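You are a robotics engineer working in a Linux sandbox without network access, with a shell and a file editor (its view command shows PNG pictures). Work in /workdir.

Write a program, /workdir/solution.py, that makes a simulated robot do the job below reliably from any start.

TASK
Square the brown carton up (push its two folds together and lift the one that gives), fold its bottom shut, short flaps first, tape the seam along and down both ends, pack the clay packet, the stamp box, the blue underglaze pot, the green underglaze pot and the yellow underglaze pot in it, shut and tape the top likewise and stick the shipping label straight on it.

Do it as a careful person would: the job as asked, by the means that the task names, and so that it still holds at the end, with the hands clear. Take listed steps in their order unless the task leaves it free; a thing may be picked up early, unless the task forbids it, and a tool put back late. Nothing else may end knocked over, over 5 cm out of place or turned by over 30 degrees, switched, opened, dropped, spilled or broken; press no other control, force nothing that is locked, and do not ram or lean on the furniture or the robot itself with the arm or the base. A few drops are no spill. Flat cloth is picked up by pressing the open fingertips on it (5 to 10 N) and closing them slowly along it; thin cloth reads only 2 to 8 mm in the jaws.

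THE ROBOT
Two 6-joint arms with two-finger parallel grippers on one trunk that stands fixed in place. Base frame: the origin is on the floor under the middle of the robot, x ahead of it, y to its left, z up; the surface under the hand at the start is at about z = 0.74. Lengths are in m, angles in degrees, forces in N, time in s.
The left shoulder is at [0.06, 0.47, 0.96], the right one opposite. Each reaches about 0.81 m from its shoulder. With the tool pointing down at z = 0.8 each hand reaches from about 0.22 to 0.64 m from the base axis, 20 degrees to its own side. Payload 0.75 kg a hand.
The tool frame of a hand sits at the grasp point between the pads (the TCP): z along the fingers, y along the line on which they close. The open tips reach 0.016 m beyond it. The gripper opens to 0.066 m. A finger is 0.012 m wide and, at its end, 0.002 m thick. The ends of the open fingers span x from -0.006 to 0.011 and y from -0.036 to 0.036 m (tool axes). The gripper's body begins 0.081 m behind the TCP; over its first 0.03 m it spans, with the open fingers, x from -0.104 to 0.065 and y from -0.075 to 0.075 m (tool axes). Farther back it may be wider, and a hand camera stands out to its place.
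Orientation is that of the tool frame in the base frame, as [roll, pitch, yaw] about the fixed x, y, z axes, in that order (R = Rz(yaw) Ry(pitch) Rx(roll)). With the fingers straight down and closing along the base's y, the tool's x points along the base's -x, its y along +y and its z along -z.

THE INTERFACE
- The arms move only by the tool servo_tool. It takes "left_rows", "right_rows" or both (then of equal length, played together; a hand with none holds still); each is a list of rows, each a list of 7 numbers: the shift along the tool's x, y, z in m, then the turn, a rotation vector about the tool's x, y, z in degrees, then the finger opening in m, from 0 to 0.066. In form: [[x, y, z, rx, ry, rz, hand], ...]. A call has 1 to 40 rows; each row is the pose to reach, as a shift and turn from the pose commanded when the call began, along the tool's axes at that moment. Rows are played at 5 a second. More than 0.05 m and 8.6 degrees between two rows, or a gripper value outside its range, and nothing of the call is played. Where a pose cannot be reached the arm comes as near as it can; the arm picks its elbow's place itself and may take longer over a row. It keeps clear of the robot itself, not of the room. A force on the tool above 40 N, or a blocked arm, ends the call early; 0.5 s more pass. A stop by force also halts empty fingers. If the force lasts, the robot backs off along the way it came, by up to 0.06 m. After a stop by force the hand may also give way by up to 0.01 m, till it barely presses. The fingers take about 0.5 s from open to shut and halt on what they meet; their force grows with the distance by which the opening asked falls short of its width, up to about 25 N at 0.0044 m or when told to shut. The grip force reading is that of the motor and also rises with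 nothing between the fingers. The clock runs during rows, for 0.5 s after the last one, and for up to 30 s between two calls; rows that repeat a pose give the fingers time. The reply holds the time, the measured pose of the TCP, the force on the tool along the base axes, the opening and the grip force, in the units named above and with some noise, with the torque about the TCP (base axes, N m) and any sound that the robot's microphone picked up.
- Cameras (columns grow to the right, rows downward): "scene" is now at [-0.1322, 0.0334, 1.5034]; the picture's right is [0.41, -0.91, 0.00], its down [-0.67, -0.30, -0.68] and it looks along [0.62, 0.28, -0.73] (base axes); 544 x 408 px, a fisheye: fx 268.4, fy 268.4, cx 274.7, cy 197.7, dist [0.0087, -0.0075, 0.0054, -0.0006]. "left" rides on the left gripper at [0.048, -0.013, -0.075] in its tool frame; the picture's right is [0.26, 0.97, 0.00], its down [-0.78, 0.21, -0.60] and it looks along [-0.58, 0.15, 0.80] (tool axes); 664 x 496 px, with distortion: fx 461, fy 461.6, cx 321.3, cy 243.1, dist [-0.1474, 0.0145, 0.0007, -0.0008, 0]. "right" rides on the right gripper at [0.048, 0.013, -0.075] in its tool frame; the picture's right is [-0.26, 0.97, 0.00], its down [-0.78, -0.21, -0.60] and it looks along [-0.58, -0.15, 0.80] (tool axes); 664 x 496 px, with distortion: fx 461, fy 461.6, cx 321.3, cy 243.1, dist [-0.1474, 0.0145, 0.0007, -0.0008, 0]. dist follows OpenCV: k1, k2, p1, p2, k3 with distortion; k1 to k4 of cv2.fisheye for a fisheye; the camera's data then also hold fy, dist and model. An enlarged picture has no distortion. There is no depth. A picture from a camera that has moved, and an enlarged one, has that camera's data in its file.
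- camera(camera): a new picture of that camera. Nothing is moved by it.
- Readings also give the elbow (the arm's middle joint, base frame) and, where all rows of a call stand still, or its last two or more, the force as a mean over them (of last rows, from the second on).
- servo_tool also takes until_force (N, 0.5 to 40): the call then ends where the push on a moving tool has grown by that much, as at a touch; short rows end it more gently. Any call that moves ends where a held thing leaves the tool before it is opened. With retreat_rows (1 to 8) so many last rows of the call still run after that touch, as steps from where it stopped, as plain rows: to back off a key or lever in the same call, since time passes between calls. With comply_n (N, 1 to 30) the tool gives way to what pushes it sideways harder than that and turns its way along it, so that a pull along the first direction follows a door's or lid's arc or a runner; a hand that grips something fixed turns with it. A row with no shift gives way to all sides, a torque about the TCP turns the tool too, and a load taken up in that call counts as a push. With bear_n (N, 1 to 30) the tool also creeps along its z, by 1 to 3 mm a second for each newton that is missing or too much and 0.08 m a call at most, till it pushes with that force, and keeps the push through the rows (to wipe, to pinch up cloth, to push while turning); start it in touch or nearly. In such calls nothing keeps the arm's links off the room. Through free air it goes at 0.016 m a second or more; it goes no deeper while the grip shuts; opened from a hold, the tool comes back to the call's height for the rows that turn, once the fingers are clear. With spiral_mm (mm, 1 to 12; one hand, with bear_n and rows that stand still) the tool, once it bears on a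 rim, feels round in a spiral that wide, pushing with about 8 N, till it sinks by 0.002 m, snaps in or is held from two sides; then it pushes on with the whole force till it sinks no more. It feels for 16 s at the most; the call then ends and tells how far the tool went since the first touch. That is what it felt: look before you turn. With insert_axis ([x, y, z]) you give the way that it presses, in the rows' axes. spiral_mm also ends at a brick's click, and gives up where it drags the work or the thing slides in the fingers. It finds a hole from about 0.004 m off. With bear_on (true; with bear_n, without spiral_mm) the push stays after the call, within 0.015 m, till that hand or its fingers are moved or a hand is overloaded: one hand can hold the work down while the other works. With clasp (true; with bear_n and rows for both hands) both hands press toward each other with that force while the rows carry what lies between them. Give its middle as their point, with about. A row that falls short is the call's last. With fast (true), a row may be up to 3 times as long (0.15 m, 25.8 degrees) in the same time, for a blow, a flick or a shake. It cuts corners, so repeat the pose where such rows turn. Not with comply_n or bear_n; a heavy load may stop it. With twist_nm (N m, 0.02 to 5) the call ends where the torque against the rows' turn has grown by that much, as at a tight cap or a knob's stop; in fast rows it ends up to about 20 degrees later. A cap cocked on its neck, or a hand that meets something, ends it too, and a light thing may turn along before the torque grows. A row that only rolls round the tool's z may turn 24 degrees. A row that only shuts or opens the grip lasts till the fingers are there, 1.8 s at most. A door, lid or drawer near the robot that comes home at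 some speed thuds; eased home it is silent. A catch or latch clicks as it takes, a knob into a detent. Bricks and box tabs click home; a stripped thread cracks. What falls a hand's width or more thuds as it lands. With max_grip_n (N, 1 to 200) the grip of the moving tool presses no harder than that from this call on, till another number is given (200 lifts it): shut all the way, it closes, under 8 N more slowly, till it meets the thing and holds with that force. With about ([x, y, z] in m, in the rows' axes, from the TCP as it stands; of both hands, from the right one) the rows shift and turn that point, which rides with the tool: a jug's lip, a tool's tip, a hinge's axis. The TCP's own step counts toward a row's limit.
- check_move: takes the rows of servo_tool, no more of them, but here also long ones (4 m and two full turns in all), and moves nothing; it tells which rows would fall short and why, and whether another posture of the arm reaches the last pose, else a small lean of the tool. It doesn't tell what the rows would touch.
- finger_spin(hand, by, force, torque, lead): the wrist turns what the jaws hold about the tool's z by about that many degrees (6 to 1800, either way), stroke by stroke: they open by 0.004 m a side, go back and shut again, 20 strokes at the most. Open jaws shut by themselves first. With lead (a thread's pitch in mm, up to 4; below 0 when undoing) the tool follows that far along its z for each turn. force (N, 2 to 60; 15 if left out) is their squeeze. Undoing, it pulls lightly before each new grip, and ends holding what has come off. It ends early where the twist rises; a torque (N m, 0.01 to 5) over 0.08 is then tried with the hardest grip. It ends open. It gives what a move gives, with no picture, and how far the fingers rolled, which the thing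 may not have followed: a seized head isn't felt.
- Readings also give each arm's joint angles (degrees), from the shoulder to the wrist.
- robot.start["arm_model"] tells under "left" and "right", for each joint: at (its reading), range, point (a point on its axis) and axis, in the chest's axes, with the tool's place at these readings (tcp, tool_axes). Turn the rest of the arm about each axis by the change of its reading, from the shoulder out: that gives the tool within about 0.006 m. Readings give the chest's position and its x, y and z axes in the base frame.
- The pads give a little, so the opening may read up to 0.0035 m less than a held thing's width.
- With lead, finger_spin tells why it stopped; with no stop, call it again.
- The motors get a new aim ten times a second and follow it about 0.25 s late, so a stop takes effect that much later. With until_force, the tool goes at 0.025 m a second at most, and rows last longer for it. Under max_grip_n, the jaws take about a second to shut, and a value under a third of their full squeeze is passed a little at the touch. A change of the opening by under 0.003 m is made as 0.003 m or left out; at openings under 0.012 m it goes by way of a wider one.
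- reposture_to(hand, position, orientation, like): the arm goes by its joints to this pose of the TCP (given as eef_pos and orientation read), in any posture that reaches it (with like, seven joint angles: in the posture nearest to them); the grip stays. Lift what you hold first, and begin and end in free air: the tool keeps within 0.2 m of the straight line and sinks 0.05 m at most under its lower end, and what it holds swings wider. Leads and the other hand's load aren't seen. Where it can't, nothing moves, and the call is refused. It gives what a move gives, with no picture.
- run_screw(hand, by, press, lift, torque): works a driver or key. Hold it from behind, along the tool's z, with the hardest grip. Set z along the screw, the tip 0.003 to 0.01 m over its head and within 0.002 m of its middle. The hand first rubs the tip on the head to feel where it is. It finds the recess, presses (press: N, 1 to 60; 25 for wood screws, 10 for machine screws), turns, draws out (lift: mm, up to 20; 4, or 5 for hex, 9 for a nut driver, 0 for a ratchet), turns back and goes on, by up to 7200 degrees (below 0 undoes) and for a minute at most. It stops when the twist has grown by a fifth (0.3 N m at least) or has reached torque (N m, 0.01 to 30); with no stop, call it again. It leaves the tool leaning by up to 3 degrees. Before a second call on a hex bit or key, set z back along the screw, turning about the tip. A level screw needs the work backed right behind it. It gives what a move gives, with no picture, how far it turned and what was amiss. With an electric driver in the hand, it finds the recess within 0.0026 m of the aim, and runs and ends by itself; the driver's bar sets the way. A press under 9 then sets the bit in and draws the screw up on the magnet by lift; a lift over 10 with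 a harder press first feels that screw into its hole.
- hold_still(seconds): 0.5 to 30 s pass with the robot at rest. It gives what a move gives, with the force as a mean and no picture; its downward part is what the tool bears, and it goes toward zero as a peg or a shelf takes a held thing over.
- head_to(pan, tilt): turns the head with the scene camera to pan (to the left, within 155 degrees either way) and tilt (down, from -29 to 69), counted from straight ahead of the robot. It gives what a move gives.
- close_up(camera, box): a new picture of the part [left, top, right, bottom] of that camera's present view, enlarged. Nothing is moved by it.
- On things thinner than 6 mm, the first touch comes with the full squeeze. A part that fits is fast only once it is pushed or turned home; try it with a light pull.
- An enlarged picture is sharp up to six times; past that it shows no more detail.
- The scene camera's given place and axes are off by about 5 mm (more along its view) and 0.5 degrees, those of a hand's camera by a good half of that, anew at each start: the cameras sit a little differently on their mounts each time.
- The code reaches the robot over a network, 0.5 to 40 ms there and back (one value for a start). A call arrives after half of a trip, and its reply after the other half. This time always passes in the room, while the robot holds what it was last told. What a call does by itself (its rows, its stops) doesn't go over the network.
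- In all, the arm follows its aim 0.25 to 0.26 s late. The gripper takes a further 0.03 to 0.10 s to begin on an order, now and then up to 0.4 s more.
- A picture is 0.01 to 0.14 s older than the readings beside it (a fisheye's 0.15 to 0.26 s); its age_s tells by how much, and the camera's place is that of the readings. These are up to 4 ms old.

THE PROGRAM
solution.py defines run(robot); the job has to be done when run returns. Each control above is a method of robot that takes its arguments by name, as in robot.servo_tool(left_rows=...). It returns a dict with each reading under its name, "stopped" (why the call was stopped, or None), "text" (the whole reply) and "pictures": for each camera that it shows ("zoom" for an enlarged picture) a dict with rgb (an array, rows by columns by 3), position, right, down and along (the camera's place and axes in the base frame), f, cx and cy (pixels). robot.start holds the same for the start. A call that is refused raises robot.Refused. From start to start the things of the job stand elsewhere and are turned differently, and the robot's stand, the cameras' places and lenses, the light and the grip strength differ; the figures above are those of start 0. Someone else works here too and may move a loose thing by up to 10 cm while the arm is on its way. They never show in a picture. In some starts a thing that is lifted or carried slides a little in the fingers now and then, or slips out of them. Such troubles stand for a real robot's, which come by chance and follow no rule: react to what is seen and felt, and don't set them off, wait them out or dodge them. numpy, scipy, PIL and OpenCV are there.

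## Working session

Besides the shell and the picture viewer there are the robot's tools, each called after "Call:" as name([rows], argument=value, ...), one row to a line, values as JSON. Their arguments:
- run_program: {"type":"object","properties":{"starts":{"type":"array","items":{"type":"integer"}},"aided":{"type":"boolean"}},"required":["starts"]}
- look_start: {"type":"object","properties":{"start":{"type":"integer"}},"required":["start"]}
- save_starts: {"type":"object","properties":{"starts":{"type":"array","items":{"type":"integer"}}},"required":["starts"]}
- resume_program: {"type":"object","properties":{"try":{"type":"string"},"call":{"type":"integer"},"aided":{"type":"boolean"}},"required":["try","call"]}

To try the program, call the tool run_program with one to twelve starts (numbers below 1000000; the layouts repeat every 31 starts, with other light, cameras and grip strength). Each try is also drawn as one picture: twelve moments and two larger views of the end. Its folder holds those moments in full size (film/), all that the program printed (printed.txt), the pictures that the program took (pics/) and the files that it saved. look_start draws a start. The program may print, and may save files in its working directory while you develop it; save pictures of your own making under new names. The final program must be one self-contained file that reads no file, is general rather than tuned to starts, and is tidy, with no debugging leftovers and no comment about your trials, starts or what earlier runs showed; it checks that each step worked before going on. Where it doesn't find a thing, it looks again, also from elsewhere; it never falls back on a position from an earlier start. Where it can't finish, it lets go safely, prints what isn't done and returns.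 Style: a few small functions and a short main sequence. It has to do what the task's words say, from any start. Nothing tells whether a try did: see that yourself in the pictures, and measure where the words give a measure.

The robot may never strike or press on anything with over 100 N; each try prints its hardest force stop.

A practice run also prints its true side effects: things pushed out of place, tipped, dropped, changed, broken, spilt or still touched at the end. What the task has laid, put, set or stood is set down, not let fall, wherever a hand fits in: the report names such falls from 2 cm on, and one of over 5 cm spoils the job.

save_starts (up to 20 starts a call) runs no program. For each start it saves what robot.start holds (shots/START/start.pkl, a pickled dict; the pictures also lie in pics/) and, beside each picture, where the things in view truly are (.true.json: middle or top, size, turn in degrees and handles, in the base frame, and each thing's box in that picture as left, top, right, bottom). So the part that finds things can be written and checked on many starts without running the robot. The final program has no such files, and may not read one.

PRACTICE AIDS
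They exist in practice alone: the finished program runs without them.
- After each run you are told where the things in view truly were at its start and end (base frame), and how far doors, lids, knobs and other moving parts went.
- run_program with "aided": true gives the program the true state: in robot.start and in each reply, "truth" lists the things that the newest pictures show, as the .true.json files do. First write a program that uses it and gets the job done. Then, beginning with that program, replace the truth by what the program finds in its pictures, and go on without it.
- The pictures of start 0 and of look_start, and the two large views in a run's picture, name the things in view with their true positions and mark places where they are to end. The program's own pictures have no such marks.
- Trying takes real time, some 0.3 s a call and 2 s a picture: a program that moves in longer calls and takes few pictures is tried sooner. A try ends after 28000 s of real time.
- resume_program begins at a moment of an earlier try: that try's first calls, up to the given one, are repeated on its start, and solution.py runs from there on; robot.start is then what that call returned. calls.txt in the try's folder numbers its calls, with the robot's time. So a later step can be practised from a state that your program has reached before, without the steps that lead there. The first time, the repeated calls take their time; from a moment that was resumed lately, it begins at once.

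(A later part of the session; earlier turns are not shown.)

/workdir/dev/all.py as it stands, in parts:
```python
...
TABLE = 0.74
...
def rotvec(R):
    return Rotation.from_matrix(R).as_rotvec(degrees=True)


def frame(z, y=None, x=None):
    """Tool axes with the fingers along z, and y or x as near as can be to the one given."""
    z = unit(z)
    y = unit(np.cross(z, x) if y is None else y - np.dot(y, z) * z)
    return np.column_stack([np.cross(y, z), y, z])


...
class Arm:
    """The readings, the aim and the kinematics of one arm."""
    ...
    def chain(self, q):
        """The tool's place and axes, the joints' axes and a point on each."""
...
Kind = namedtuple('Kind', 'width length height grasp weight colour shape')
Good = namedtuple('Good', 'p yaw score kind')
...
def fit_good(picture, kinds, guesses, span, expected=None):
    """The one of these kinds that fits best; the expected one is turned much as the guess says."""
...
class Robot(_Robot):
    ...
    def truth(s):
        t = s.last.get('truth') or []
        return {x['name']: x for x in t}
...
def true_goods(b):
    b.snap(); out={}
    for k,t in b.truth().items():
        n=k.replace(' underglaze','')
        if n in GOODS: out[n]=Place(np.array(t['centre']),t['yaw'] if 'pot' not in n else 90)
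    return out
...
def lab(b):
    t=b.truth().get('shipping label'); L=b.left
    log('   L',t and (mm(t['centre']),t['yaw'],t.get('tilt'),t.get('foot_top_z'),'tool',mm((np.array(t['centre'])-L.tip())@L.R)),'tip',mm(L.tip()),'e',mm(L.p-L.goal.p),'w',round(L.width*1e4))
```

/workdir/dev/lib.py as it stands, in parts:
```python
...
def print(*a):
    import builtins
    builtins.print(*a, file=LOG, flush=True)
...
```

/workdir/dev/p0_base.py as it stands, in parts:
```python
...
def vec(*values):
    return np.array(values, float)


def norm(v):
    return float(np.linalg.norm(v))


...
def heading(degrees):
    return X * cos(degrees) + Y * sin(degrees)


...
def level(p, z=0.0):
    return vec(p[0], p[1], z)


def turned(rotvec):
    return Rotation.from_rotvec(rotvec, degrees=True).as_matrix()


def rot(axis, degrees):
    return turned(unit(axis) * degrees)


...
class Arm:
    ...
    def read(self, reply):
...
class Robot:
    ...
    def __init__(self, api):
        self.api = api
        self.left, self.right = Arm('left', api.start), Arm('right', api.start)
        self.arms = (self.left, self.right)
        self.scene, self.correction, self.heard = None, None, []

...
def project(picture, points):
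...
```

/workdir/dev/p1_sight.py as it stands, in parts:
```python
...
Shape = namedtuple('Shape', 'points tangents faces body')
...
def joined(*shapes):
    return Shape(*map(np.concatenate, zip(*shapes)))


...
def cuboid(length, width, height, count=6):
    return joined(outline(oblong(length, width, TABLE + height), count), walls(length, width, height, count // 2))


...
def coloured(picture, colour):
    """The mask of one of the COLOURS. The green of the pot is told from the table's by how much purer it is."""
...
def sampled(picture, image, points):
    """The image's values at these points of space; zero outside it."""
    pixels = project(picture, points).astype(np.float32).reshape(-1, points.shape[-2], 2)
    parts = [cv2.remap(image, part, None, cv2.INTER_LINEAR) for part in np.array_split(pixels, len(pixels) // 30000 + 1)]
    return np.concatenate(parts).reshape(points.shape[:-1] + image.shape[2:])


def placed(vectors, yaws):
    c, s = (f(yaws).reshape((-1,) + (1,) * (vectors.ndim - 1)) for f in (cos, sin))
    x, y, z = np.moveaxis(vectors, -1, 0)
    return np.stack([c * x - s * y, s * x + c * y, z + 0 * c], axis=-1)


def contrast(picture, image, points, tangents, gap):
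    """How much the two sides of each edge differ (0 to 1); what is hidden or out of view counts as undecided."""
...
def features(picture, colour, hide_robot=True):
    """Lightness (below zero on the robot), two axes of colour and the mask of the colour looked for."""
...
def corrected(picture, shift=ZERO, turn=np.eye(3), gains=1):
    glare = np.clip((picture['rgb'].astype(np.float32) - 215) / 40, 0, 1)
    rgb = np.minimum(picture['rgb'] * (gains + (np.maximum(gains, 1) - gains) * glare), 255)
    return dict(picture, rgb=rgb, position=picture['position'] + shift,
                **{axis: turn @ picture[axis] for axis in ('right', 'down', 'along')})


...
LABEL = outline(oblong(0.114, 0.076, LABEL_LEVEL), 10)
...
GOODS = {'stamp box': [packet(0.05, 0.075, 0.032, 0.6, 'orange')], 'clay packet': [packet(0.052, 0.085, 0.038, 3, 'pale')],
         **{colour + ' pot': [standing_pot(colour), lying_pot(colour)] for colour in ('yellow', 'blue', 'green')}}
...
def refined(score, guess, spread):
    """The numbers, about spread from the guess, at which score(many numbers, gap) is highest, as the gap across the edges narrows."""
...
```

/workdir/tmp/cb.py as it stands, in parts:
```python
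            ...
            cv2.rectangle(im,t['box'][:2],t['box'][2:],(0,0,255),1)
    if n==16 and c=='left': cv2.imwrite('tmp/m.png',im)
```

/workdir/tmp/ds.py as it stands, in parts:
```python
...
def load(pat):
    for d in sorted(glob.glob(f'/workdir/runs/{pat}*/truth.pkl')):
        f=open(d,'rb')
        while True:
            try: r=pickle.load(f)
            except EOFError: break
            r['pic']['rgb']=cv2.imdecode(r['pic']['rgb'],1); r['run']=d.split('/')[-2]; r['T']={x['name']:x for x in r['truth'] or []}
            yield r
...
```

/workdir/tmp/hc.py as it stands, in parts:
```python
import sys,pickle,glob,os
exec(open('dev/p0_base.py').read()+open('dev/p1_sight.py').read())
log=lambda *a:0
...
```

```bash
cd /workdir; cat > tmp/tp.py <<'E'
import sys,pickle,glob
exec(open('dev/p0_base.py').read())
np.set_printoptions(precision=1,suppress=True,linewidth=200)
def recs(d):
    f=open(d+'/truth.pkl','rb')
    while 1:
        try: yield pickle.load(f)
        except Exception: return
def pts(t):
    c=np.array(t['centre'])
    if 'pot' in t['name']: return np.array([c+heading(a)*r+Z*z for a in range(0,360,8) for r,z in((.021,.023),(.021,.012),(.0195,-.023))])
    if t['name'] in('clay packet','stamp box'): return c+np.array(list(product((-.5,.5),repeat=3)))*t['size']@rot(Z,t['yaw']).T
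def moved(p,e): Q=turned(e[3:]); return dict(p,position=p['position']+e[:3]/1000,**{k:Q@p[k] for k in('right','down','along')})
def obs(r):
    O=[]
    for t in r['truth'] or []:
        if 'box' in t and 'centre' in t and not t.get('tilt') and pts(t) is not None:
            b=np.array(t['box'])
            if b[:2].min()>1 and b[2]<662 and b[3]<494: O.append((pts(t),b,t['name']))
    return O
def res(p,O): 
    out=[]
    for P,b,_ in O: u=project(p,P); out.append(np.r_[u.min(0),u.max(0)]-b-BIAS)
    return np.concatenate(out)
BIAS=np.array([-.5,-.5,-.5,-.5])
def solve(r):
    O=obs(r); p=r['pic']
    if len(O)<3: return None
    e=np.zeros(6)
    for sc in(10,3,1): s=least_squares(lambda e:np.r_[res(moved(p,e),O),e*.03],e,loss='cauchy',f_scale=sc,diff_step=None); e=s.x
    x=s.fun[:-6]; g=abs(x)<2.5
    J=s.jac; C=np.linalg.inv(J.T@J)*.7**2
    return e,g.sum(),x,np.sqrt(np.diag(C))
if __name__=='__main__':
  D={}
  for d in sorted(glob.glob('runs/126*')):
    X_=[]
    for r in recs(d):
        if r['cam'] in('left','right'):
            s=solve(r); r['pic']['rgb']=None
            if s and s[1]>=9: D.setdefault((d[9:],r['cam']),[]).append((r,s)); X_.append(s[2].reshape(-1,4))
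    X_=np.concatenate(X_); print(d,np.median(X_,0),np.median(abs(X_),0))
  pickle.dump(D,open('tmp/tp.pkl','wb'))
  for k,L in D.items():
    E=[]
    for r,(e,n,x,sd) in L:
        p,R,w,q=r['arms'][k[1]=='right']; c=r['pic']['position']; Q=turned(e[3:]); dp=(c+e[:3]/1000+Q@(p-c)-p)*1000
        E.append(np.r_[dp,e[3:],sd])
    E=np.array(E); print(k,len(E),'mean',E.mean(0)[:6],'sd',E.std(0)[:6],'meas',np.median(E,0)[6:])
E
python3 tmp/tp.py
```

```text
Traceback (most recent call last):
  File "/workdir/tmp/tp.py", line 42, in <module>
    X_=np.concatenate(X_); print(d,np.median(X_,0),np.median(abs(X_),0))
ValueError: need at least one array to concatenate
```

```bash
cd /workdir; python3 - <<'E'
import sys; sys.path.insert(0,'tmp')
from tp import *
for r in list(recs('runs/126_start16'))[5:12]:
    print(r['n'],r['cam'],[(t['name'][:8],t.get('box'),t.get('tilt')) for t in r['truth']][:4]); 
E
cat runs/126_start16/log.txt | tail -5
```

```text
9 left [('brown ca', None, 0), ('clay pac', None, 0), ('brown ca', None, None), ('stamp bo', None, 0)]
11 left [('brown ca', None, 0), ('clay pac', None, 0), ('brown ca', None, None), ('stamp bo', None, 0)]
13 left [('brown ca', None, 0), ('clay pac', None, 0), ('brown ca', None, None), ('stamp bo', None, 0)]
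15 left [('brown ca', None, 0), ('clay pac', None, 0), ('brown ca', None, None), ('stamp bo', None, 0)]
17 left [('brown ca', None, 0), ('clay pac', None, 0), ('brown ca', None, None), ('stamp bo', None, 0)]
19 left [('brown ca', None, 0), ('clay pac', None, 0), ('brown ca', None, None), ('stamp bo', None, 0)]
21 left [('brown ca', None, 0), ('clay pac', None, 0), ('brown ca', None, None), ('stamp bo', None, 0)]
left 26
right 26
```

```bash
cd /workdir; cat > tmp/tp.py <<'E'
import sys,pickle,glob
exec(open('dev/p0_base.py').read()+open('dev/p1_sight.py').read())
np.set_printoptions(precision=1,suppress=True,linewidth=200)
log=lambda *a:0
def recs(d):
    f=open(d+'/truth.pkl','rb')
    while 1:
        try: yield pickle.load(f)
        except Exception: return
def pic(r): return corrected(dict(r['pic'],rgb=cv2.imdecode(r['pic']['rgb'],1)),gains=r['correction'][2])
def put(shape,p,yaw):
    a=[placed(x,np.array([yaw]))[0] for x in shape]; return Shape(a[0]+level(p),a[1],a[2],a[3]+level(p))
def world(T):
    out=[]
    for n,t in T.items():
        k=n.replace(' underglaze','')
        if k in GOODS and 'centre' in t: g=GOODS[k][0]; out.append((g.colour,put(g.shape if 'pot' in k else cuboid(g.width,g.length,g.height,10),t['centre'],t['yaw']+90*(t['size'][0]>t['size'][1]))))
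        if n=='shipping label': out.append(('white',put(LABEL,t['centre'],t['yaw']+90)))
    return out
def moved(p,e): Q=turned(e[3:]); return dict(p,position=p['position']+e[:3]/1000,**{k:Q@p[k] for k in('right','down','along')})
def solve(p,W,e0=None):
    c=p['position']; S=joined(*[s for _,s in W]); vis=np.einsum('nfi,ni->nf',S.faces,c-S.points).max(1)>0; P,Tn=S.points[vis],S.tangents[vis]
    im=features(p,'yellow')[...,:3]; masks=[(cv2.GaussianBlur(coloured(p,k).astype(np.float32),(0,0),2),s.body) for k,s in W]
    def back(E,Q): return (Q-c-E[:,None,:3]/1000)@turned(E[:,3:])+c
    def score(E,gap):
        q=back(E,P); return contrast(p,im,q,back(E,P+Tn)-q,gap*.6).mean(1)+gap*20*np.mean([sampled(p,m,back(E,b)).mean(1) for m,b in masks],0)
    e=refined(score,np.zeros(6),vec(5,5,5,1.5,1.5,1.5)) if e0 is None else e0
    lab=features(p,'yellow')[...,:3]
    for half in(5,3,3):
        q=moved(p,e); u=project(q,P); t=project(q,P+Tn*1e-3)-u; t/=np.linalg.norm(t,axis=1,keepdims=True); n=t[:,::-1]*(1,-1); o=np.arange(-half-1,half+1.01,.25)
        pr=np.mean([cv2.remap(lab,np.float32(u[:,None]+n[:,None]*o[:,None]+t[:,None]*a),None,cv2.INTER_LINEAR) for a in(-1,0,1)],0)
        st=np.linalg.norm(pr[:,8:]-pr[:,:-8],axis=-1); g=(pr[...,0].min(1)>0)&(st.max(1)>4)&(st.argmax(1)>0)&(st.argmax(1)<st.shape[1]-1)
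        if g.sum()<40: return None
        v=u+n*o[4:-4][st.argmax(1)][:,None]
        s=least_squares(lambda e:np.r_[np.sum((project(moved(p,e),P[g])-v[g])*n[g],1),e*.03],e,loss='cauchy',f_scale=1); e=s.x
    x=s.fun[:-6]; return e,int((abs(x)<1.5).sum()),int(g.sum()),np.sqrt(np.diag(np.linalg.inv(s.jac.T@s.jac)))*2,P
def job(a):
    r,W=a; s=solve(pic(r),W); return s
if __name__=='__main__':
  from multiprocessing import Pool
  cv2.setNumThreads(1); D={}; ims=[]
  for d in sorted(glob.glob('runs/126*')):
    Rs=list(recs(d)); T={t['name']:t for r in Rs for t in r['truth']}; W=world(T); Rs=[r for r in Rs if r['cam'] in('left','right')]
    with Pool(2) as pool: Ss=pool.map(job,[(r,W) for r in Rs])
    for i,(r,s) in enumerate(zip(Rs,Ss)):
        if s and i%18==3:
            im=pic(r)['rgb'].astype(np.uint8)[...,::-1].copy()
            for u in project(moved(r['pic'],s[0]),s[4]): cv2.circle(im,tuple(u.round().astype(int).tolist()),2,(0,0,255),-1)
            ims.append(cv2.resize(im,(498,372)))
        r['pic']['rgb']=None
        if s: D.setdefault((d[9:],r['cam']),[]).append((r,s[:4]))
  pickle.dump(D,open('tmp/tp.pkl','wb')); cv2.imwrite('tmp/m.png',np.vstack([np.hstack(ims[i:i+3]) for i in(0,3,6)]))
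  for k,L in D.items():
    E=[]
    for r,(e,n,m,sd) in L:
        if n<70 or n<.7*m: continue
        p,R,w,q=r['arms'][k[1]=='right']; c=r['pic']['position']; Q=turned(e[3:]); dp=(c+e[:3]/1000+Q@(p-c)-p)*1000
        E.append(np.r_[dp,e[3:],sd,n])
    E=np.array(E); print(k,len(E),'mean',E.mean(0)[:6],'sd',E.std(0)[:6],'meas',np.median(E,0)[6:])
E
time OMP_NUM_THREADS=1 python3 tmp/tp.py
```

```text
('start16', 'left') 26 mean [ 3.8  2.6  9.6 -1.9 -0.3  0.1] sd [4.2 3.6 3.5 1.1 1.8 1.2] meas [  2.    2.1   1.8   0.4   0.3   0.2 199. ]
('start16', 'right') 26 mean [-2.8  9.8 -0.6 -1.1 -3.2  2.6] sd [6.2 4.2 7.1 0.8 0.6 1.2] meas [  2.6   1.8   1.9   0.3   0.4   0.2 203. ]
('start3', 'left') 26 mean [ 3.9  4.9  6.2 -0.9  2.1  0.9] sd [2.7 3.9 5.9 1.4 1.2 1.1] meas [  2.5   2.5   2.1   0.4   0.3   0.2 183. ]
('start3', 'right') 26 mean [ 1.3 -1.8  5.9  1.9  1.4 -2.2] sd [6.  4.4 3.8 1.  0.8 1.5] meas [  2.1   2.    2.1   0.3   0.3   0.2 201.5]
('start6', 'left') 26 mean [ 8.   0.3  3.8 -3.4  0.6  2.3] sd [6.  5.2 3.1 0.7 1.4 1.2] meas [  2.2   2.2   1.7   0.4   0.4   0.2 206. ]
('start6', 'right') 26 mean [-4.6  9.3  1.4 -2.8 -4.5  2.4] sd [5.2 5.2 8.1 2.1 1.5 1.6] meas [  2.6   2.1   2.6   0.4   0.3   0.2 204. ]
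('start8', 'left') 26 mean [ 2.2 -3.7 -0.9  0.5 -0.1 -1.1] sd [2.4 2.  2.2 0.5 0.7 0.4] meas [  2.    1.9   1.6   0.3   0.3   0.1 208. ]
('start8', 'right') 26 mean [ 2.2 -0.7 -0.9  0.8  1.3 -0.9] sd [3.6 2.1 4.6 0.6 0.4 0.5] meas [  2.1   1.6   2.    0.3   0.3   0.2 204.5]
real	1m19.225s
user	2m27.516s
sys	0m4.705s
```

View /workdir/tmp/m.png

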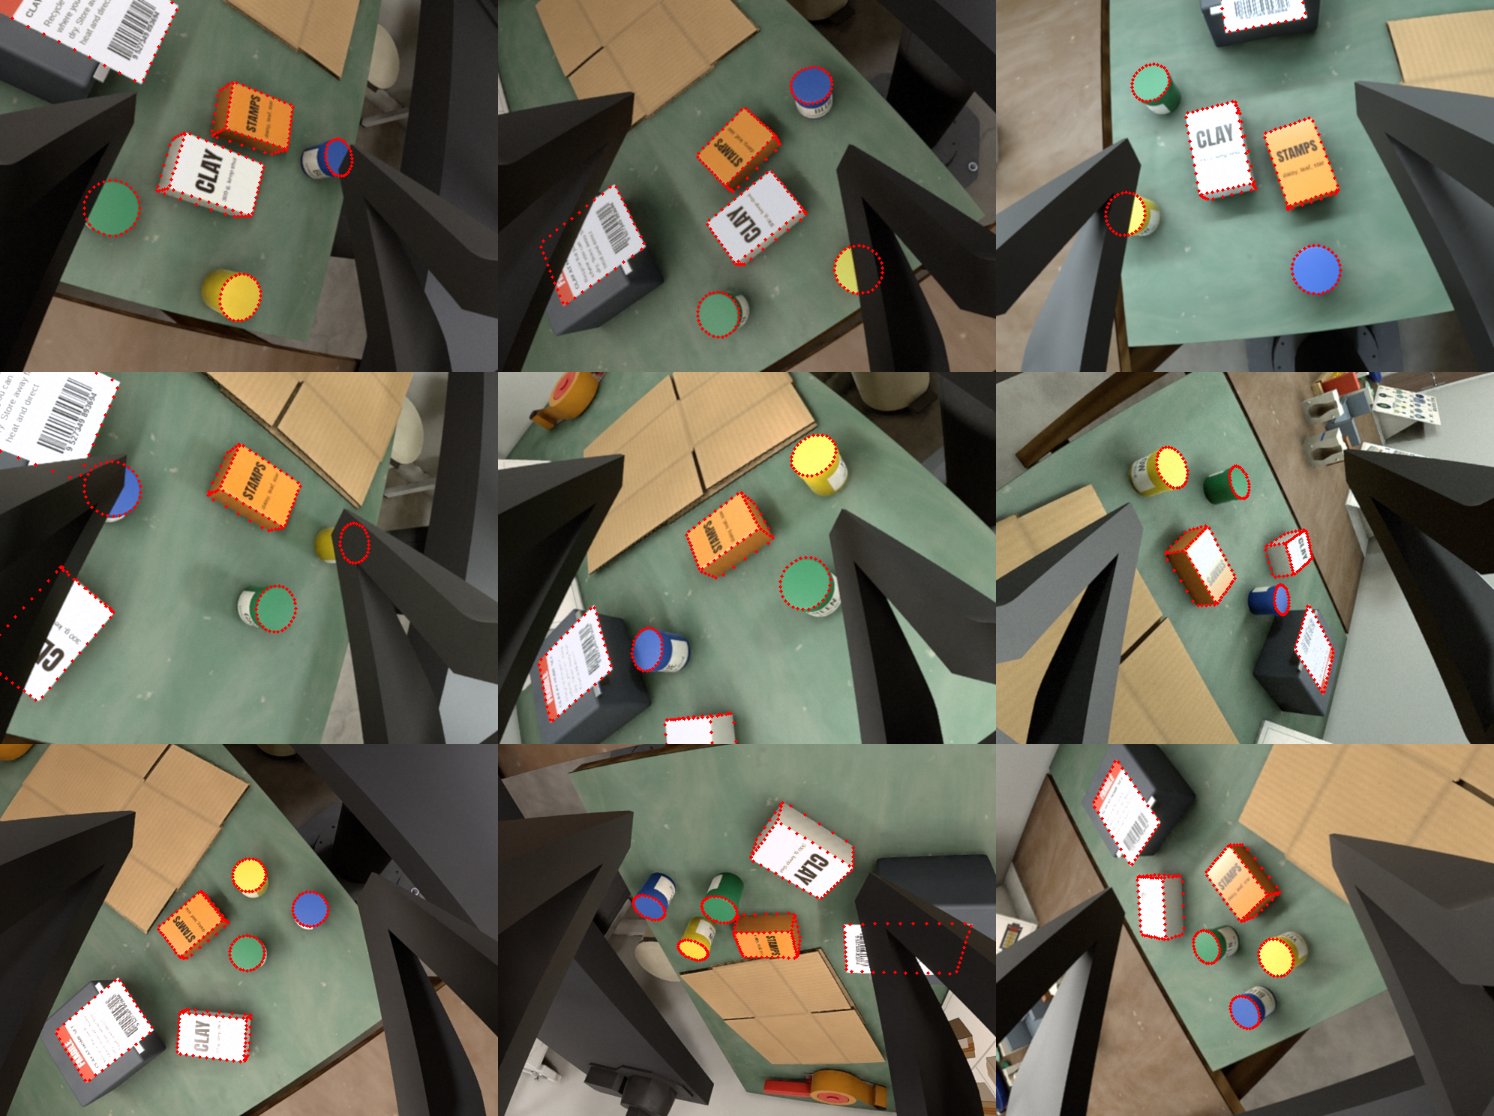

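```bash
cd /workdir; sed -i 's/np.sqrt(np.diag(np.linalg.inv(s.jac.T@s.jac)))\*2,P/s.jac[:-6].T@s.jac[:-6],P/; s/E.append(np.r_\[dp,e\[3:\],sd,n\])/E.append(np.r_[dp,e[3:],n])/' tmp/tp.py; OMP_NUM_THREADS=1 python3 tmp/tp.py >/dev/null; cat > tmp/tq.py <<'E'
import sys; sys.path.insert(0,'tmp')
from tp import *
D=pickle.load(open('tmp/tp.pkl','rb'))
def arm_of(side):
    a=Arm.__new__(Arm); a.sign=1 if side=='left' else -1; a.shoulder=vec(.06,.47*a.sign,.96); return a
def cols(a,r,qprev):
    p,R,w,q=r['arms'][a.sign<0]; c=r['pic']['position']; p0,R0,ax,pt=a.chain(q)
    J=np.vstack([np.cross(ax,c-pt).T*1000*np.pi/180,ax.T])
    M=np.block([[R,np.zeros((3,3))],[np.zeros((3,3)),R]])
    masses=[((pt[0]+pt[2])/2,.9,2),((pt[2]+pt[3])/2,.7,4),(pt[3]+R0@Z*.08,.9,6)]
    tau=sum(np.sum(ax*np.cross(m-pt,-Z*9.8*k),1)*(np.arange(6)<n) for m,k,n in masses)
    B=np.block([[np.eye(3),-np.cross(np.eye(3),c-a.shoulder).T*0],[np.zeros((3,3)),np.eye(3)]])
    return dict(off=J,cam=M,flex=J*tau/np.array([1,5,3,.5,.6,1]),back=J*np.tanh(tau/.05),dir=J*np.sign(q-qprev),scale=J*(q-vec(40,20,90,0,60,0))/60,base=B[:,:3]),tau
PRI=dict(off=[3]*6,cam=[3,3,3,.3,.3,.3],flex=[1]*6,back=[1]*6,dir=[1]*6,scale=[1]*6,base=[3]*3)
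def fitm(k,names,use=None):
    a=arm_of(k[1]); A=[];y=[];Ls=[];T=[]; qp=np.zeros(6)
    for r,(e,n,m,H) in D[k]:
        C,tau=cols(a,r,qp); qp=r['arms'][a.sign<0][3]
        L=np.linalg.cholesky(np.linalg.inv(np.linalg.inv(H+1e-4*np.eye(6))*4+np.diag([.5,.5,.5,.05,.05,.05])**2)).T
        A.append(np.hstack([C[n] for n in names])); y.append(e); Ls.append(L); T.append(r['arms'][a.sign<0][0]-r['pic']['position'])
    pri=1/np.concatenate([PRI[n] for n in names]); I=range(len(A)) if use is None else use
    x=least_squares(lambda x:np.r_[np.concatenate([Ls[i]@(A[i]@x-y[i]) for i in I]),pri*x],np.zeros(len(pri)),loss='soft_l1',f_scale=2).x
    tcp=lambda e,t:np.r_[e[:3]+np.cross(np.radians(e[3:]),t)*1000,e[3:]]
    res=np.array([tcp(y[i]-A[i]@x,T[i]) for i in range(len(A))]); chi=np.mean([np.sum((Ls[i]@(A[i]@x-y[i]))**2) for i in range(len(A))])/6
    return x,res,chi
if __name__=='__main__':
  for names in(['off','cam'],['off','cam','flex'],['off','cam','back'],['off','cam','dir'],['off','cam','scale'],['off','cam','flex','back','dir','scale']):
    print(names)
    for k in D:
        x,res,chi=fitm(k,names); print('  ',k[0][5:],k[1][0],round(chi,1),np.sqrt((res**2).mean(0)),x[:6],x[6:9] if len(x)<13 else '',x[12:18] if len(x)<20 else '')
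E
python3 tmp/tq.py
```

```text
['off', 'cam']
   16 l 0.8 [1.3 0.6 1.1 0.2 0.3 0.1] [-0.8  0.3 -0.2  2.4 -0.1 -2.4] [ 5.2 -1.3 -4.6] []
   16 r 0.6 [1.5 1.  1.6 0.3 0.3 0.1] [ 1.4  0.1 -0.1 -2.9 -1.8 -1.4] [-0.6 -2.1  0.7] []
   3 l 3.2 [4.9 2.8 2.2 0.6 0.8 0.3] [-1.5 -0.4  0.2  2.6  1.8 -0.8] [0.9 1.5 0. ] []
   3 r 0.5 [1.5 0.6 1.1 0.1 0.2 0.1] [-0.5 -0.3  0.5  2.2 -1.8  1. ] [ 2.3 -0.6 -6.8] []
   6 l 0.4 [1.1 1.  1.1 0.2 0.2 0.1] [-1.7 -0.3  0.4  4.4 -0.  -1.1] [-5.9 -1.2  4. ] []
   6 r 1.0 [1.9 3.2 2.6 0.7 0.3 0.2] [ 2.   0.4  0.  -6.  -1.   1.3] [-1.8  2.9  2. ] []
   8 l 0.6 [8.2 2.3 1.5 0.3 1.  0.7] [ 0.3  0.6 -0.6 -0.2  0.2 -1.3] [1.8 2.2 3.1] []
   8 r 0.6 [1.5 0.8 1.4 0.2 0.3 0.1] [-0.8 -0.   0.3  2.1  0.2 -0.5] [-2.  -0.3  0.8] []
['off', 'cam', 'flex']
   16 l 0.5 [1.5 0.6 1.  0.1 0.3 0.1] [-0.8 -0.3  0.1  2.5 -0.1 -2.4]  [ 0.   0.2 -0.1  0.2  0.2  0. ]
   16 r 0.5 [1.4 1.  1.6 0.3 0.3 0.1] [ 1.4 -0.   0.1 -2.8 -1.8 -1.4]  [-0.   0.1 -0.2 -0.  -0.1  0. ]
   3 l 1.6 [3.  2.5 2.4 0.6 0.6 0.2] [-1.5  1.1  0.5  2.5  2.1 -0.9]  [-0.  -0.6 -0.9 -0.4 -0.4  0. ]
   3 r 0.4 [1.3 0.6 1.  0.2 0.2 0.1] [-0.5 -0.8  0.8  2.3 -1.8  1. ]  [-0.   0.2 -0.1  0.   0.1  0. ]
   6 l 0.3 [1.1 1.  1.1 0.3 0.2 0.1] [-1.7 -0.5  0.6  4.4 -0.1 -1.1]  [ 0.   0.1 -0.1 -0.1 -0.1  0. ]
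   6 r 1.0 [2.  3.  2.6 0.7 0.3 0.2] [ 2.   0.8 -0.5 -6.  -0.9  1.4]  [ 0.  -0.1  0.3 -0.  -0.2  0. ]
   8 l 0.5 [8.3 2.3 1.5 0.3 1.  0.7] [ 0.3  0.4 -0.5 -0.2  0.1 -1.3]  [-0.   0.1 -0.1  0.   0.1  0. ]
   8 r 0.4 [1.4 0.8 1.5 0.2 0.3 0.1] [-0.8 -0.3  0.5  2.   0.1 -0.5]  [-0.   0.2 -0.1 -0.1 -0.1  0. ]
['off', 'cam', 'back']
   16 l 0.8 [1.3 0.6 1.1 0.2 0.3 0.1] [-0.8  0.2 -0.2  2.5 -0.1 -2.4]  [-0.   0.  -0.   0.1 -0.   0. ]
   16 r 0.6 [1.5 1.  1.6 0.2 0.3 0.1] [ 1.4  0.1 -0.1 -2.9 -1.8 -1.4]  [ 0.  0. -0. -0. -0.  0.]
   3 l 2.9 [4.6 2.8 2.3 0.6 0.8 0.2] [-1.5 -0.2  0.1  2.6  1.8 -0.9]  [ 0.  -0.   0.  -0.1 -0.1  0. ]
   3 r 0.5 [1.4 0.6 1.1 0.2 0.2 0.1] [-0.5 -0.3  0.4  2.2 -1.8  1. ]  [-0. -0.  0. -0.  0.  0.]
   6 l 0.4 [1.1 1.  1.1 0.2 0.2 0.1] [-1.7 -0.2  0.3  4.4 -0.  -1.1]  [ 0. -0.  0. -0.  0.  0.]
   6 r 1.0 [2.  3.1 2.6 0.7 0.3 0.2] [ 2.   0.4 -0.1 -6.  -1.   1.4]  [-0.  0. -0. -0. -0.  0.]
   8 l 0.6 [8.2 2.3 1.5 0.3 1.  0.7] [ 0.3  0.5 -0.6 -0.2  0.2 -1.3]  [ 0.   0.1 -0.1  0.   0.   0. ]
   8 r 0.5 [1.4 0.8 1.4 0.2 0.3 0.1] [-0.8  0.   0.3  2.1  0.2 -0.5]  [ 0.   0.   0.  -0.1 -0.   0. ]
['off', 'cam', 'dir']
   16 l 0.6 [1.3 0.6 1.  0.2 0.3 0.1] [-0.8  0.2 -0.2  2.4 -0.1 -2.4]  [-0.   0.  -0.  -0.1 -0.   0. ]
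   16 r 0.5 [1.4 1.  1.6 0.3 0.3 0.1] [ 1.4  0.  -0.1 -2.9 -1.8 -1.4]  [-0.  -0.  -0.  -0.1  0.  -0. ]
   3 l 2.9 [4.6 2.6 2.2 0.6 0.8 0.2] [-1.5 -0.3  0.   2.6  1.8 -0.8]  [-0.  -0.1  0.1 -0.   0.   0.1]
   3 r 0.3 [1.4 0.6 1.1 0.1 0.2 0.1] [-0.5 -0.4  0.6  2.2 -1.8  1. ]  [ 0.   0.  -0.  -0.1 -0.  -0. ]
   6 l 0.4 [1.1 1.  1.1 0.2 0.2 0.1] [-1.7 -0.3  0.4  4.4 -0.  -1.1]  [-0.  0. -0. -0. -0. -0.]
   6 r 1.0 [1.9 3.1 2.6 0.7 0.3 0.2] [ 2.   0.4 -0.1 -6.  -1.   1.3]  [-0.  -0.   0.  -0.  -0.  -0.1]
   8 l 0.5 [8.2 2.2 1.5 0.3 1.  0.7] [ 0.3  0.5 -0.6 -0.2  0.1 -1.3]  [-0.   0.  -0.  -0.1 -0.   0. ]
   8 r 0.5 [1.5 0.8 1.4 0.2 0.3 0.1] [-0.8 -0.1  0.4  2.1  0.1 -0.5]  [ 0. -0. -0. -0.  0. -0.]
['off', 'cam', 'scale']
   16 l 0.4 [1.3 0.6 1.  0.1 0.3 0.1] [-0.8  0.1  0.   2.5 -0.3 -2.4]  [-0.1 -0.3 -0.4 -0.1 -0.1 -0. ]
   16 r 0.5 [1.4 1.  1.5 0.2 0.3 0.1] [ 1.5  0.3 -0.3 -2.8 -1.9 -1.4]  [-0.3 -0.  -0.  -0.   0.1  0. ]
   3 l 2.0 [3.4 2.2 2.1 0.5 0.6 0.2] [-1.5  0.3 -0.4  2.5  1.8 -0.8]  [-0.4 -0.1  0.3  0.2  0.2  0.1]
   3 r 0.4 [1.3 0.6 1.  0.2 0.2 0.1] [-0.5 -0.5  0.6  2.3 -1.9  1. ]  [-0.   0.1 -0.1 -0.  -0.1 -0. ]
   6 l 0.3 [1.1 0.9 1.1 0.2 0.2 0.1] [-1.6 -0.3  0.5  4.4 -0.1 -1.1]  [-0.   0.1 -0.1  0.1  0.  -0.1]
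   6 r 0.9 [2.1 2.9 2.5 0.7 0.3 0.2] [ 2.1  0.9 -0.4 -6.  -1.   1.2]  [-0.3 -0.1  0.   0.  -0.  -0.1]
   8 l 0.5 [8.2 2.3 1.5 0.3 1.  0.7] [ 0.3  0.5 -0.5 -0.1  0.1 -1.3]  [-0.1 -0.1 -0.2 -0.1 -0.1  0. ]
   8 r 0.4 [1.4 0.8 1.5 0.2 0.3 0.1] [-0.8  0.   0.3  2.1  0.1 -0.5]  [-0.1  0.1 -0.1  0.1 -0.  -0. ]
['off', 'cam', 'flex', 'back', 'dir', 'scale']
   16 l 0.3 [1.2 0.6 1.  0.1 0.3 0.1] [-0.8  0.2  0.1  2.5 -0.2 -2.3]  
   16 r 0.4 [1.4 0.9 1.5 0.2 0.3 0.1] [ 1.4 -0.3  0.  -2.8 -1.8 -1.4]  
   3 l 1.2 [2.5 2.4 2.3 0.6 0.5 0.2] [-1.5  0.7  0.8  2.5  1.9 -0.9]  
   3 r 0.3 [1.2 0.6 1.1 0.2 0.2 0.1] [-0.5 -1.1  1.1  2.3 -1.8  1. ]  
   6 l 0.2 [1.1 1.1 1.1 0.3 0.2 0.1] [-1.6 -0.2  0.5  4.3 -0.2 -1.1]  
   6 r 0.8 [2.1 2.8 2.4 0.7 0.3 0.2] [ 2.1  0.3 -0.6 -6.  -1.   1.3]  
   8 l 0.4 [8.1 2.2 1.5 0.3 1.  0.7] [ 0.3  0.6 -0.2 -0.1  0.1 -1.3]  
   8 r 0.4 [1.4 0.8 1.5 0.2 0.2 0.1] [-0.8 -0.   0.5  2.   0.1 -0.5]  
```

```bash
cd /workdir
cat > tmp/ts.py <<'E'
import sys; sys.path.insert(0,'tmp')
from tq import *
SIG=vec(1.2,.4,.4,3,1.5,1.5,3,3,3,.3,.3,.3)
def camera(a,p,q,x):
    (p0,R0),(p1,R1)=a.chain(q)[:2],a.chain(q+x[:6])[:2]
    return corrected_pose(p,p1+R1@(R0.T@(p['position']-p0)+x[6:9]/1000)-p['position'],R1@turned(x[9:12])@R0.T)
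def corrected_pose(p,s,Q): return dict(p,position=p['position']+s,**{k:Q@p[k] for k in('right','down','along')})
def marks(a,shots,goods,x,span):
    M=[]
    for k,(p,q) in enumerate(shots):
        c=camera(a,p,q,x)
        for i,g in enumerate(goods):
            s=fit_good(c,[g.kind],[g],span,g.kind)
            if s: M.append((k,i,project(c,level(s.p,TABLE+g.kind.height))[0],s.score))
    return M
def lsq(a,shots,goods,M,ns=1.5,px=1):
    tops=np.array([level(g.p,TABLE+g.kind.height) for g in goods])
    def res(v):
        x=v[:12]*SIG; P=tops+v[12:].reshape(-1,2)@[X,Y]*ns/1000; U={k:project(camera(a,*shots[k],x),P) for k in {m[0] for m in M}}
        return np.r_[np.concatenate([U[k][i]-u for k,i,u,_ in M])/px,v*.7]
    v=np.zeros(12+2*len(goods)); v=least_squares(res,v,loss='soft_l1').x; s=least_squares(res,v,loss='cauchy',f_scale=1.5); return s.x[:12]*SIG,s.fun[:2*len(M)].reshape(-1,2)
def jobq(side):
    if not hasattr(jobq,'c'):
        f=open('runs/125_start9/state.pkl','rb'); jobq.c=[]
        while 1:
            try: jobq.c.append(pickle.load(f))
            except EOFError: break
    return [s[side]['q'] for s in jobq.c if s[side]['p'][2]<.92][::5]
def err(a,side,x,ref):
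    E=np.array([np.r_[(a.chain(q+x[:6])[0]-a.chain(q+ref[:6])[0])*1000,rotvec(a.chain(q+x[:6])[1]@a.chain(q+ref[:6])[1].T)] for q in jobq(side)]); return np.sqrt((E**2).mean(0))
def goods_of(d):
    f=open(d+'/state.pkl','rb')
    while 1:
        st=pickle.load(f)
        if st['bench']: return [Good(*v[:3],GOODS[n][0]) for n,v in st['bench']['goods'].items()]
def one(k):
    d='runs/126_'+k[0]; a=arm_of(k[1]); shots=[(pic(r),r['arms'][a.sign<0][3]) for r in recs(d) if r['cam']==k[1]][1:]; goods=goods_of(d)
    x,_=lsq(a,shots,goods,marks(a,shots[:8],goods,np.zeros(12),.04)); M=marks(a,shots,goods,x,.012)
    return [(dict(p,rgb=None),q) for p,q in shots],[tuple(g[:3])+(tuple(g.kind[:6]),) for g in goods],M,x
if __name__=='__main__':
    from multiprocessing import Pool
    cv2.setNumThreads(1)
    with Pool(2) as pool: O=dict(zip(D,pool.map(one,list(D))))
    pickle.dump(O,open('tmp/ts.pkl','wb'))
    for k,(shots,goods,M,x0) in O.items():
        a=arm_of(k[1]); goods=[Good(*g[:3],Kind(*g[3],None)) for g in goods]; ref=fitm(k,['off','cam'])[0]; x,r=lsq(a,shots,goods,M)
        print(k,len(M),'px',np.median(abs(r)).round(2),np.percentile(abs(r),90).round(1),'none',err(a,k[1],x*0,ref),'all',err(a,k[1],x,ref),'coarse8',err(a,k[1],x0,ref)[:3]); print('     ',x,ref[:9])
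E
time OMP_NUM_THREADS=1 python3 tmp/ts.py
```

```text
('start16', 'left') 120 px 0.27 0.8 none [3.7 2.  1.8 1.3 1.1 0.7] all [1.  1.  2.9 0.3 0.3 0. ] coarse8 [0.8 0.8 4.4]
      [-0.8  0.  -0.3  2.5 -0.2 -2.5  2.6 -0.7 -0.3 -0.1  0.   0.1] [-0.8  0.3 -0.2  2.4 -0.1 -2.4  5.2 -1.3 -4.6]
('start16', 'right') 125 px 0.35 0.9 none [5.5 6.2 4.3 1.8 3.2 3.7] all [1.  0.8 0.6 0.1 0.3 0.2] coarse8 [0.4 0.8 0.8]
      [ 1.3 -0.  -0.1 -2.9 -1.9 -1.8 -0.6 -1.4  1.9  0.1  0.3 -0.1] [ 1.4  0.1 -0.1 -2.9 -1.8 -1.4 -0.6 -2.1  0.7]
('start3', 'left') 118 px 0.53 1.6 none [6.1 7.8 4.  1.2 2.2 2.1] all [2.  0.8 0.3 0.2 0.2 0.3] coarse8 [1.  0.7 4. ]
      [-1.4 -0.7  0.6  2.5  1.8 -0.4  1.1  2.2 -1.  -0.1  0.   0. ] [-1.5 -0.4  0.2  2.6  1.8 -0.8  0.9  1.5  0. ]
('start3', 'right') 126 px 0.32 0.9 none [6.3 3.6 2.3 1.8 1.1 3.2] all [0.8 0.5 0.1 0.1 0.2 0.3] coarse8 [0.2 0.2 0.1]
      [-0.5 -0.2  0.3  2.3 -1.8  0.6  2.7 -0.5 -6.2 -0.1 -0.3  0. ] [-0.5 -0.3  0.5  2.2 -1.8  1.   2.3 -0.6 -6.8]
('start6', 'left') 126 px 0.31 1.0 none [6.6 4.9 4.  2.4 2.4 3. ] all [1.7 1.4 1.9 0.1 0.1 0.1] coarse8 [1.8 1.3 3.4]
      [-1.4 -0.6  0.5  4.3 -0.  -0.9 -6.  -1.3  5.3 -0.2 -0.3  0. ] [-1.7 -0.3  0.4  4.4 -0.  -1.1 -5.9 -1.2  4. ]
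('start6', 'right') 129 px 0.31 0.6 none [11.1  4.4  9.2  3.6  3.2  4.1] all [0.7 0.9 1.5 0.2 0.3 0.1] coarse8 [1.3 0.7 0.9]
      [ 1.9  0.5  0.1 -5.9 -0.9  1.4  0.5  5.5  1.8  0.4 -0.2  0. ] [ 2.   0.4  0.  -6.  -1.   1.3 -1.8  2.9  2. ]
('start8', 'left') 128 px 0.27 0.8 none [1.7 2.6 1.8 0.3 0.5 1.5] all [1.1 0.4 1.7 0.2 0.2 0.1] coarse8 [1.2 0.3 1.3]
      [ 0.2  0.4 -0.7 -0.2  0.1 -1.4  1.2  2.2  4.4 -0.  -0.4  0. ] [ 0.3  0.6 -0.6 -0.2  0.2 -1.3  1.8  2.2  3.1]
('start8', 'right') 130 px 0.29 0.8 none [4.1 3.  1.9 1.1 1.2 1.6] all [1.3 0.4 0.9 0.2 0.1 0.4] coarse8 [0.8 0.3 0.6]
      [-0.9  0.   0.1  2.1  0.1 -0.2 -2.4 -0.4  1.5 -0.1 -0.1 -0. ] [-0.8 -0.   0.3  2.1  0.2 -0.5 -2.  -0.3  0.8]
real	0m56.242s
user	1m30.792s
sys	0m2.790s
```

```bash
cd /workdir; cat > tmp/tu.py <<'E'
import sys; sys.path.insert(0,'tmp')
from ts import *
Ls=pickle.load(open('tmp/layouts.pkl','rb')); G=[np.array([level(v[0],.78) for v in l['goods'].values()]) for l in (Ls.values() if isinstance(Ls,dict) else Ls)]; C=np.array([g.mean(0) for g in G])
O=pickle.load(open('tmp/ts.pkl','rb')); side=sys.argv[1]; a=arm_of(side); print(C.min(0)*1000,C.max(0)*1000)
base=O[('start8',side)][0][0]; along=vec(-.58,.15*a.sign,.8); cpos=vec(.048,-.013*a.sign,-.075)
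HP=np.array([(0,.036,.016),(0,-.036,.016),(0,.075,-.07),(0,-.075,-.07),(.065,0,-.063),(-.104,0,-.096),(0,0,-.2)])
def way(cam,roll,c):
    R=frame(c-cam,x=rot(Z,0)@np.cross(np.cross(c-cam,Z),c-cam))@rot(Z,roll)@frame(along,x=X).T; return cam-R@cpos,R
def camera_at(q,x):
    p,q0=base; p0,R0=a.chain(q0)[:2]; p1,R1=a.chain(q)[:2]; return camera(a,corrected_pose(p,p1+R1@R0.T@(p['position']-p0)-p['position'],R1@R0.T),q,x)
FING=[np.array(f,np.float32) for f in([(0,140),(190,115),(190,150),(0,496)],[(450,185),(480,180),(664,300),(664,496),(500,496)])]
def info(q,g):
    u=project(camera_at(q,np.zeros(12)),g); um=u if a.sign>0 else np.c_[650-u[:,0],u[:,1]]
    ok=(u>25).all(1)&(u<(640,470)).all(1)&np.array([max(cv2.pointPolygonTest(f,tuple(map(float,v)),True) for f in FING)<-15 for v in um])
    J=[(project(camera_at(q,e*SIG*.1),g)-u)*10 for e in np.eye(12)]
    c=camera_at(q,np.zeros(12))
    for i in range(5):
        for d in(X,Y): h=g.copy(); h[i]+=d*.0015; J.append(project(c,h)-u)
    J=np.array(J)[:,ok].reshape(22,-1)/.6; return J@J.T
Jq=np.array([[np.r_[(a.chain(q+e*SIG[:6]*.1)[0]-a.chain(q)[0])*1e4,rotvec(a.chain(q+e*SIG[:6]*.1)[1]@a.chain(q)[1].T)*25] for e in np.eye(6)] for q in jobq(side)])
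def sd(H): S=np.linalg.inv(H+np.eye(22))[:6,:6]; return np.einsum('nij,ik,nkj->j',Jq,S,Jq)/len(Jq)
ext=[C[i] for i in {*C.argmin(0)[:2],*C.argmax(0)[:2],(C[:,0]+C[:,1]).argmax(),(C[:,0]-C[:,1]).argmax(),(C[:,0]-C[:,1]).argmin(),(C[:,0]+C[:,1]).argmin()}]
rng=np.random.default_rng(0); cand=[]; S=[0,6,12,20]
while len(cand)<500:
    cam=vec(rng.integers(4,13)*.05,rng.integers(-8,11)*.05,rng.integers(19,25)*.05); roll=rng.integers(-6,6)*30; good=True
    for c in ext:
        p,R=way(cam,roll,c); q=a.solve(p,R)
        if q is None or not(.2<norm(c-cam)<.62 and 20<q[4]<115 and abs(q[3])<115 and abs(q[5])<150 and q[1]<62 and q[2]>35 and (p+HP@R.T)[:,2].min()>.9 and (p+HP@R.T)[:,0].max()<.62): good=False; break
    if good: qs=[a.solve(*way(cam,roll,C[i])) for i in S]; cand.append((cam,roll,qs[0],[info(q,G[i]) for q,i in zip(qs,S)])) if all(q is not None for q in qs) else 0
cost=lambda I:np.mean([sd(sum(cand[i][3][j] for i in I)) for j in range(len(S))],0)
for N in(6,8):
    I=[]
    for it in range(N*3):
        if len(I)==N: I.pop(0)
        I.append(min((i for i in range(len(cand)) if i not in I),key=lambda i:cost(I+[i]).sum()))
    print(N,np.sqrt(cost(I)).round(2))
    for i in I: print('  ',(cand[i][0]*100).round(),cand[i][1],cand[i][2].round())
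E
(OMP_NUM_THREADS=1 python3 tmp/tu.py left > tmp/a.txt & OMP_NUM_THREADS=1 python3 tmp/tu.py right > tmp/b.txt; wait); cat tmp/a.txt tmp/b.txt
```

```text
[356.6 -10.6 780. ] [511.6 245.6 780. ]
6 [0.5 0.4 0.3 0.2 0.3 0.7]
   [ 45.  25. 105.] 150 [ 23.  37.  57.  21. 104.   3.]
   [ 25.   0. 105.] 60 [  83.   32.   88.  -79.   87. -106.]
   [ 30.  50. 105.] -30 [-31. -22. 163. 109.  66.  60.]
   [ 55.  30. 105.] -30 [ 7. 23. 93. 65. 59. 85.]
   [ 20.  50. 100.] -150 [-12. -46. 151.  23.  55. -90.]
   [ 20.  25. 100.] -180 [ 51. -16. 133.  -5.  41.  39.]
8 [0.5 0.4 0.2 0.2 0.3 0.7]
   [ 45.  25. 105.] 150 [ 23.  37.  57.  21. 104.   3.]
   [ 25.   0. 105.] 60 [  83.   32.   88.  -79.   87. -106.]
   [ 20.  25. 100.] -180 [ 51. -16. 133.  -5.  41.  39.]
   [ 55.  30. 105.] -30 [ 7. 23. 93. 65. 59. 85.]
   [ 20.  50. 100.] -150 [-12. -46. 151.  23.  55. -90.]
   [ 25.  40. 100.] -120 [ 43. -28. 146. -39.  41. -17.]
   [ 30.  50. 105.] -30 [-31. -22. 163. 109.  66.  60.]
   [ 60.  45. 100.] -60 [-10.  32.  91.  76.  69. 106.]
[356.6 -10.6 780. ] [511.6 245.6 780. ]
6 [0.4 0.3 0.2 0.2 0.4 0.7]
   [ 45. -30. 100.] -90 [  9.  40.  82.  72. 101. -20.]
   [ 20.  -5. 100.] 60 [ 88.  34.  89. -76.  81. -10.]
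   [ 20. -15. 105.] -120 [ 48.  -6. 128.  80.  35. -16.]
   [ 60. -20. 100.] 60 [ 21.  36.  86.  99.  43. 110.]
   [ 25. -25. 100.] 120 [ 65. -10. 133. -53.  35.   3.]
   [ 20.   0. 100.] 120 [ 80.  40.  58. -37.  85.  11.]
8 [0.4 0.3 0.2 0.2 0.4 0.7]
   [ 45. -30. 100.] -90 [  9.  40.  82.  72. 101. -20.]
   [ 25.   0. 105.] -120 [58. 17. 96. 48. 25. 34.]
   [ 25. -15. 120.] -60 [ 46. -17. 121.  86.  29.  43.]
   [ 60. -20. 100.] 60 [ 21.  36.  86.  99.  43. 110.]
   [ 25. -25. 100.] 120 [ 65. -10. 133. -53.  35.   3.]
   [ 20.   0. 100.] 120 [ 80.  40.  58. -37.  85.  11.]
   [ 20. -25. 100.] -120 [ 29.  -8. 144.  89.  55. -50.]
   [ 45. -30. 100.] -90 [  9.  40.  82.  72. 101. -20.]
```

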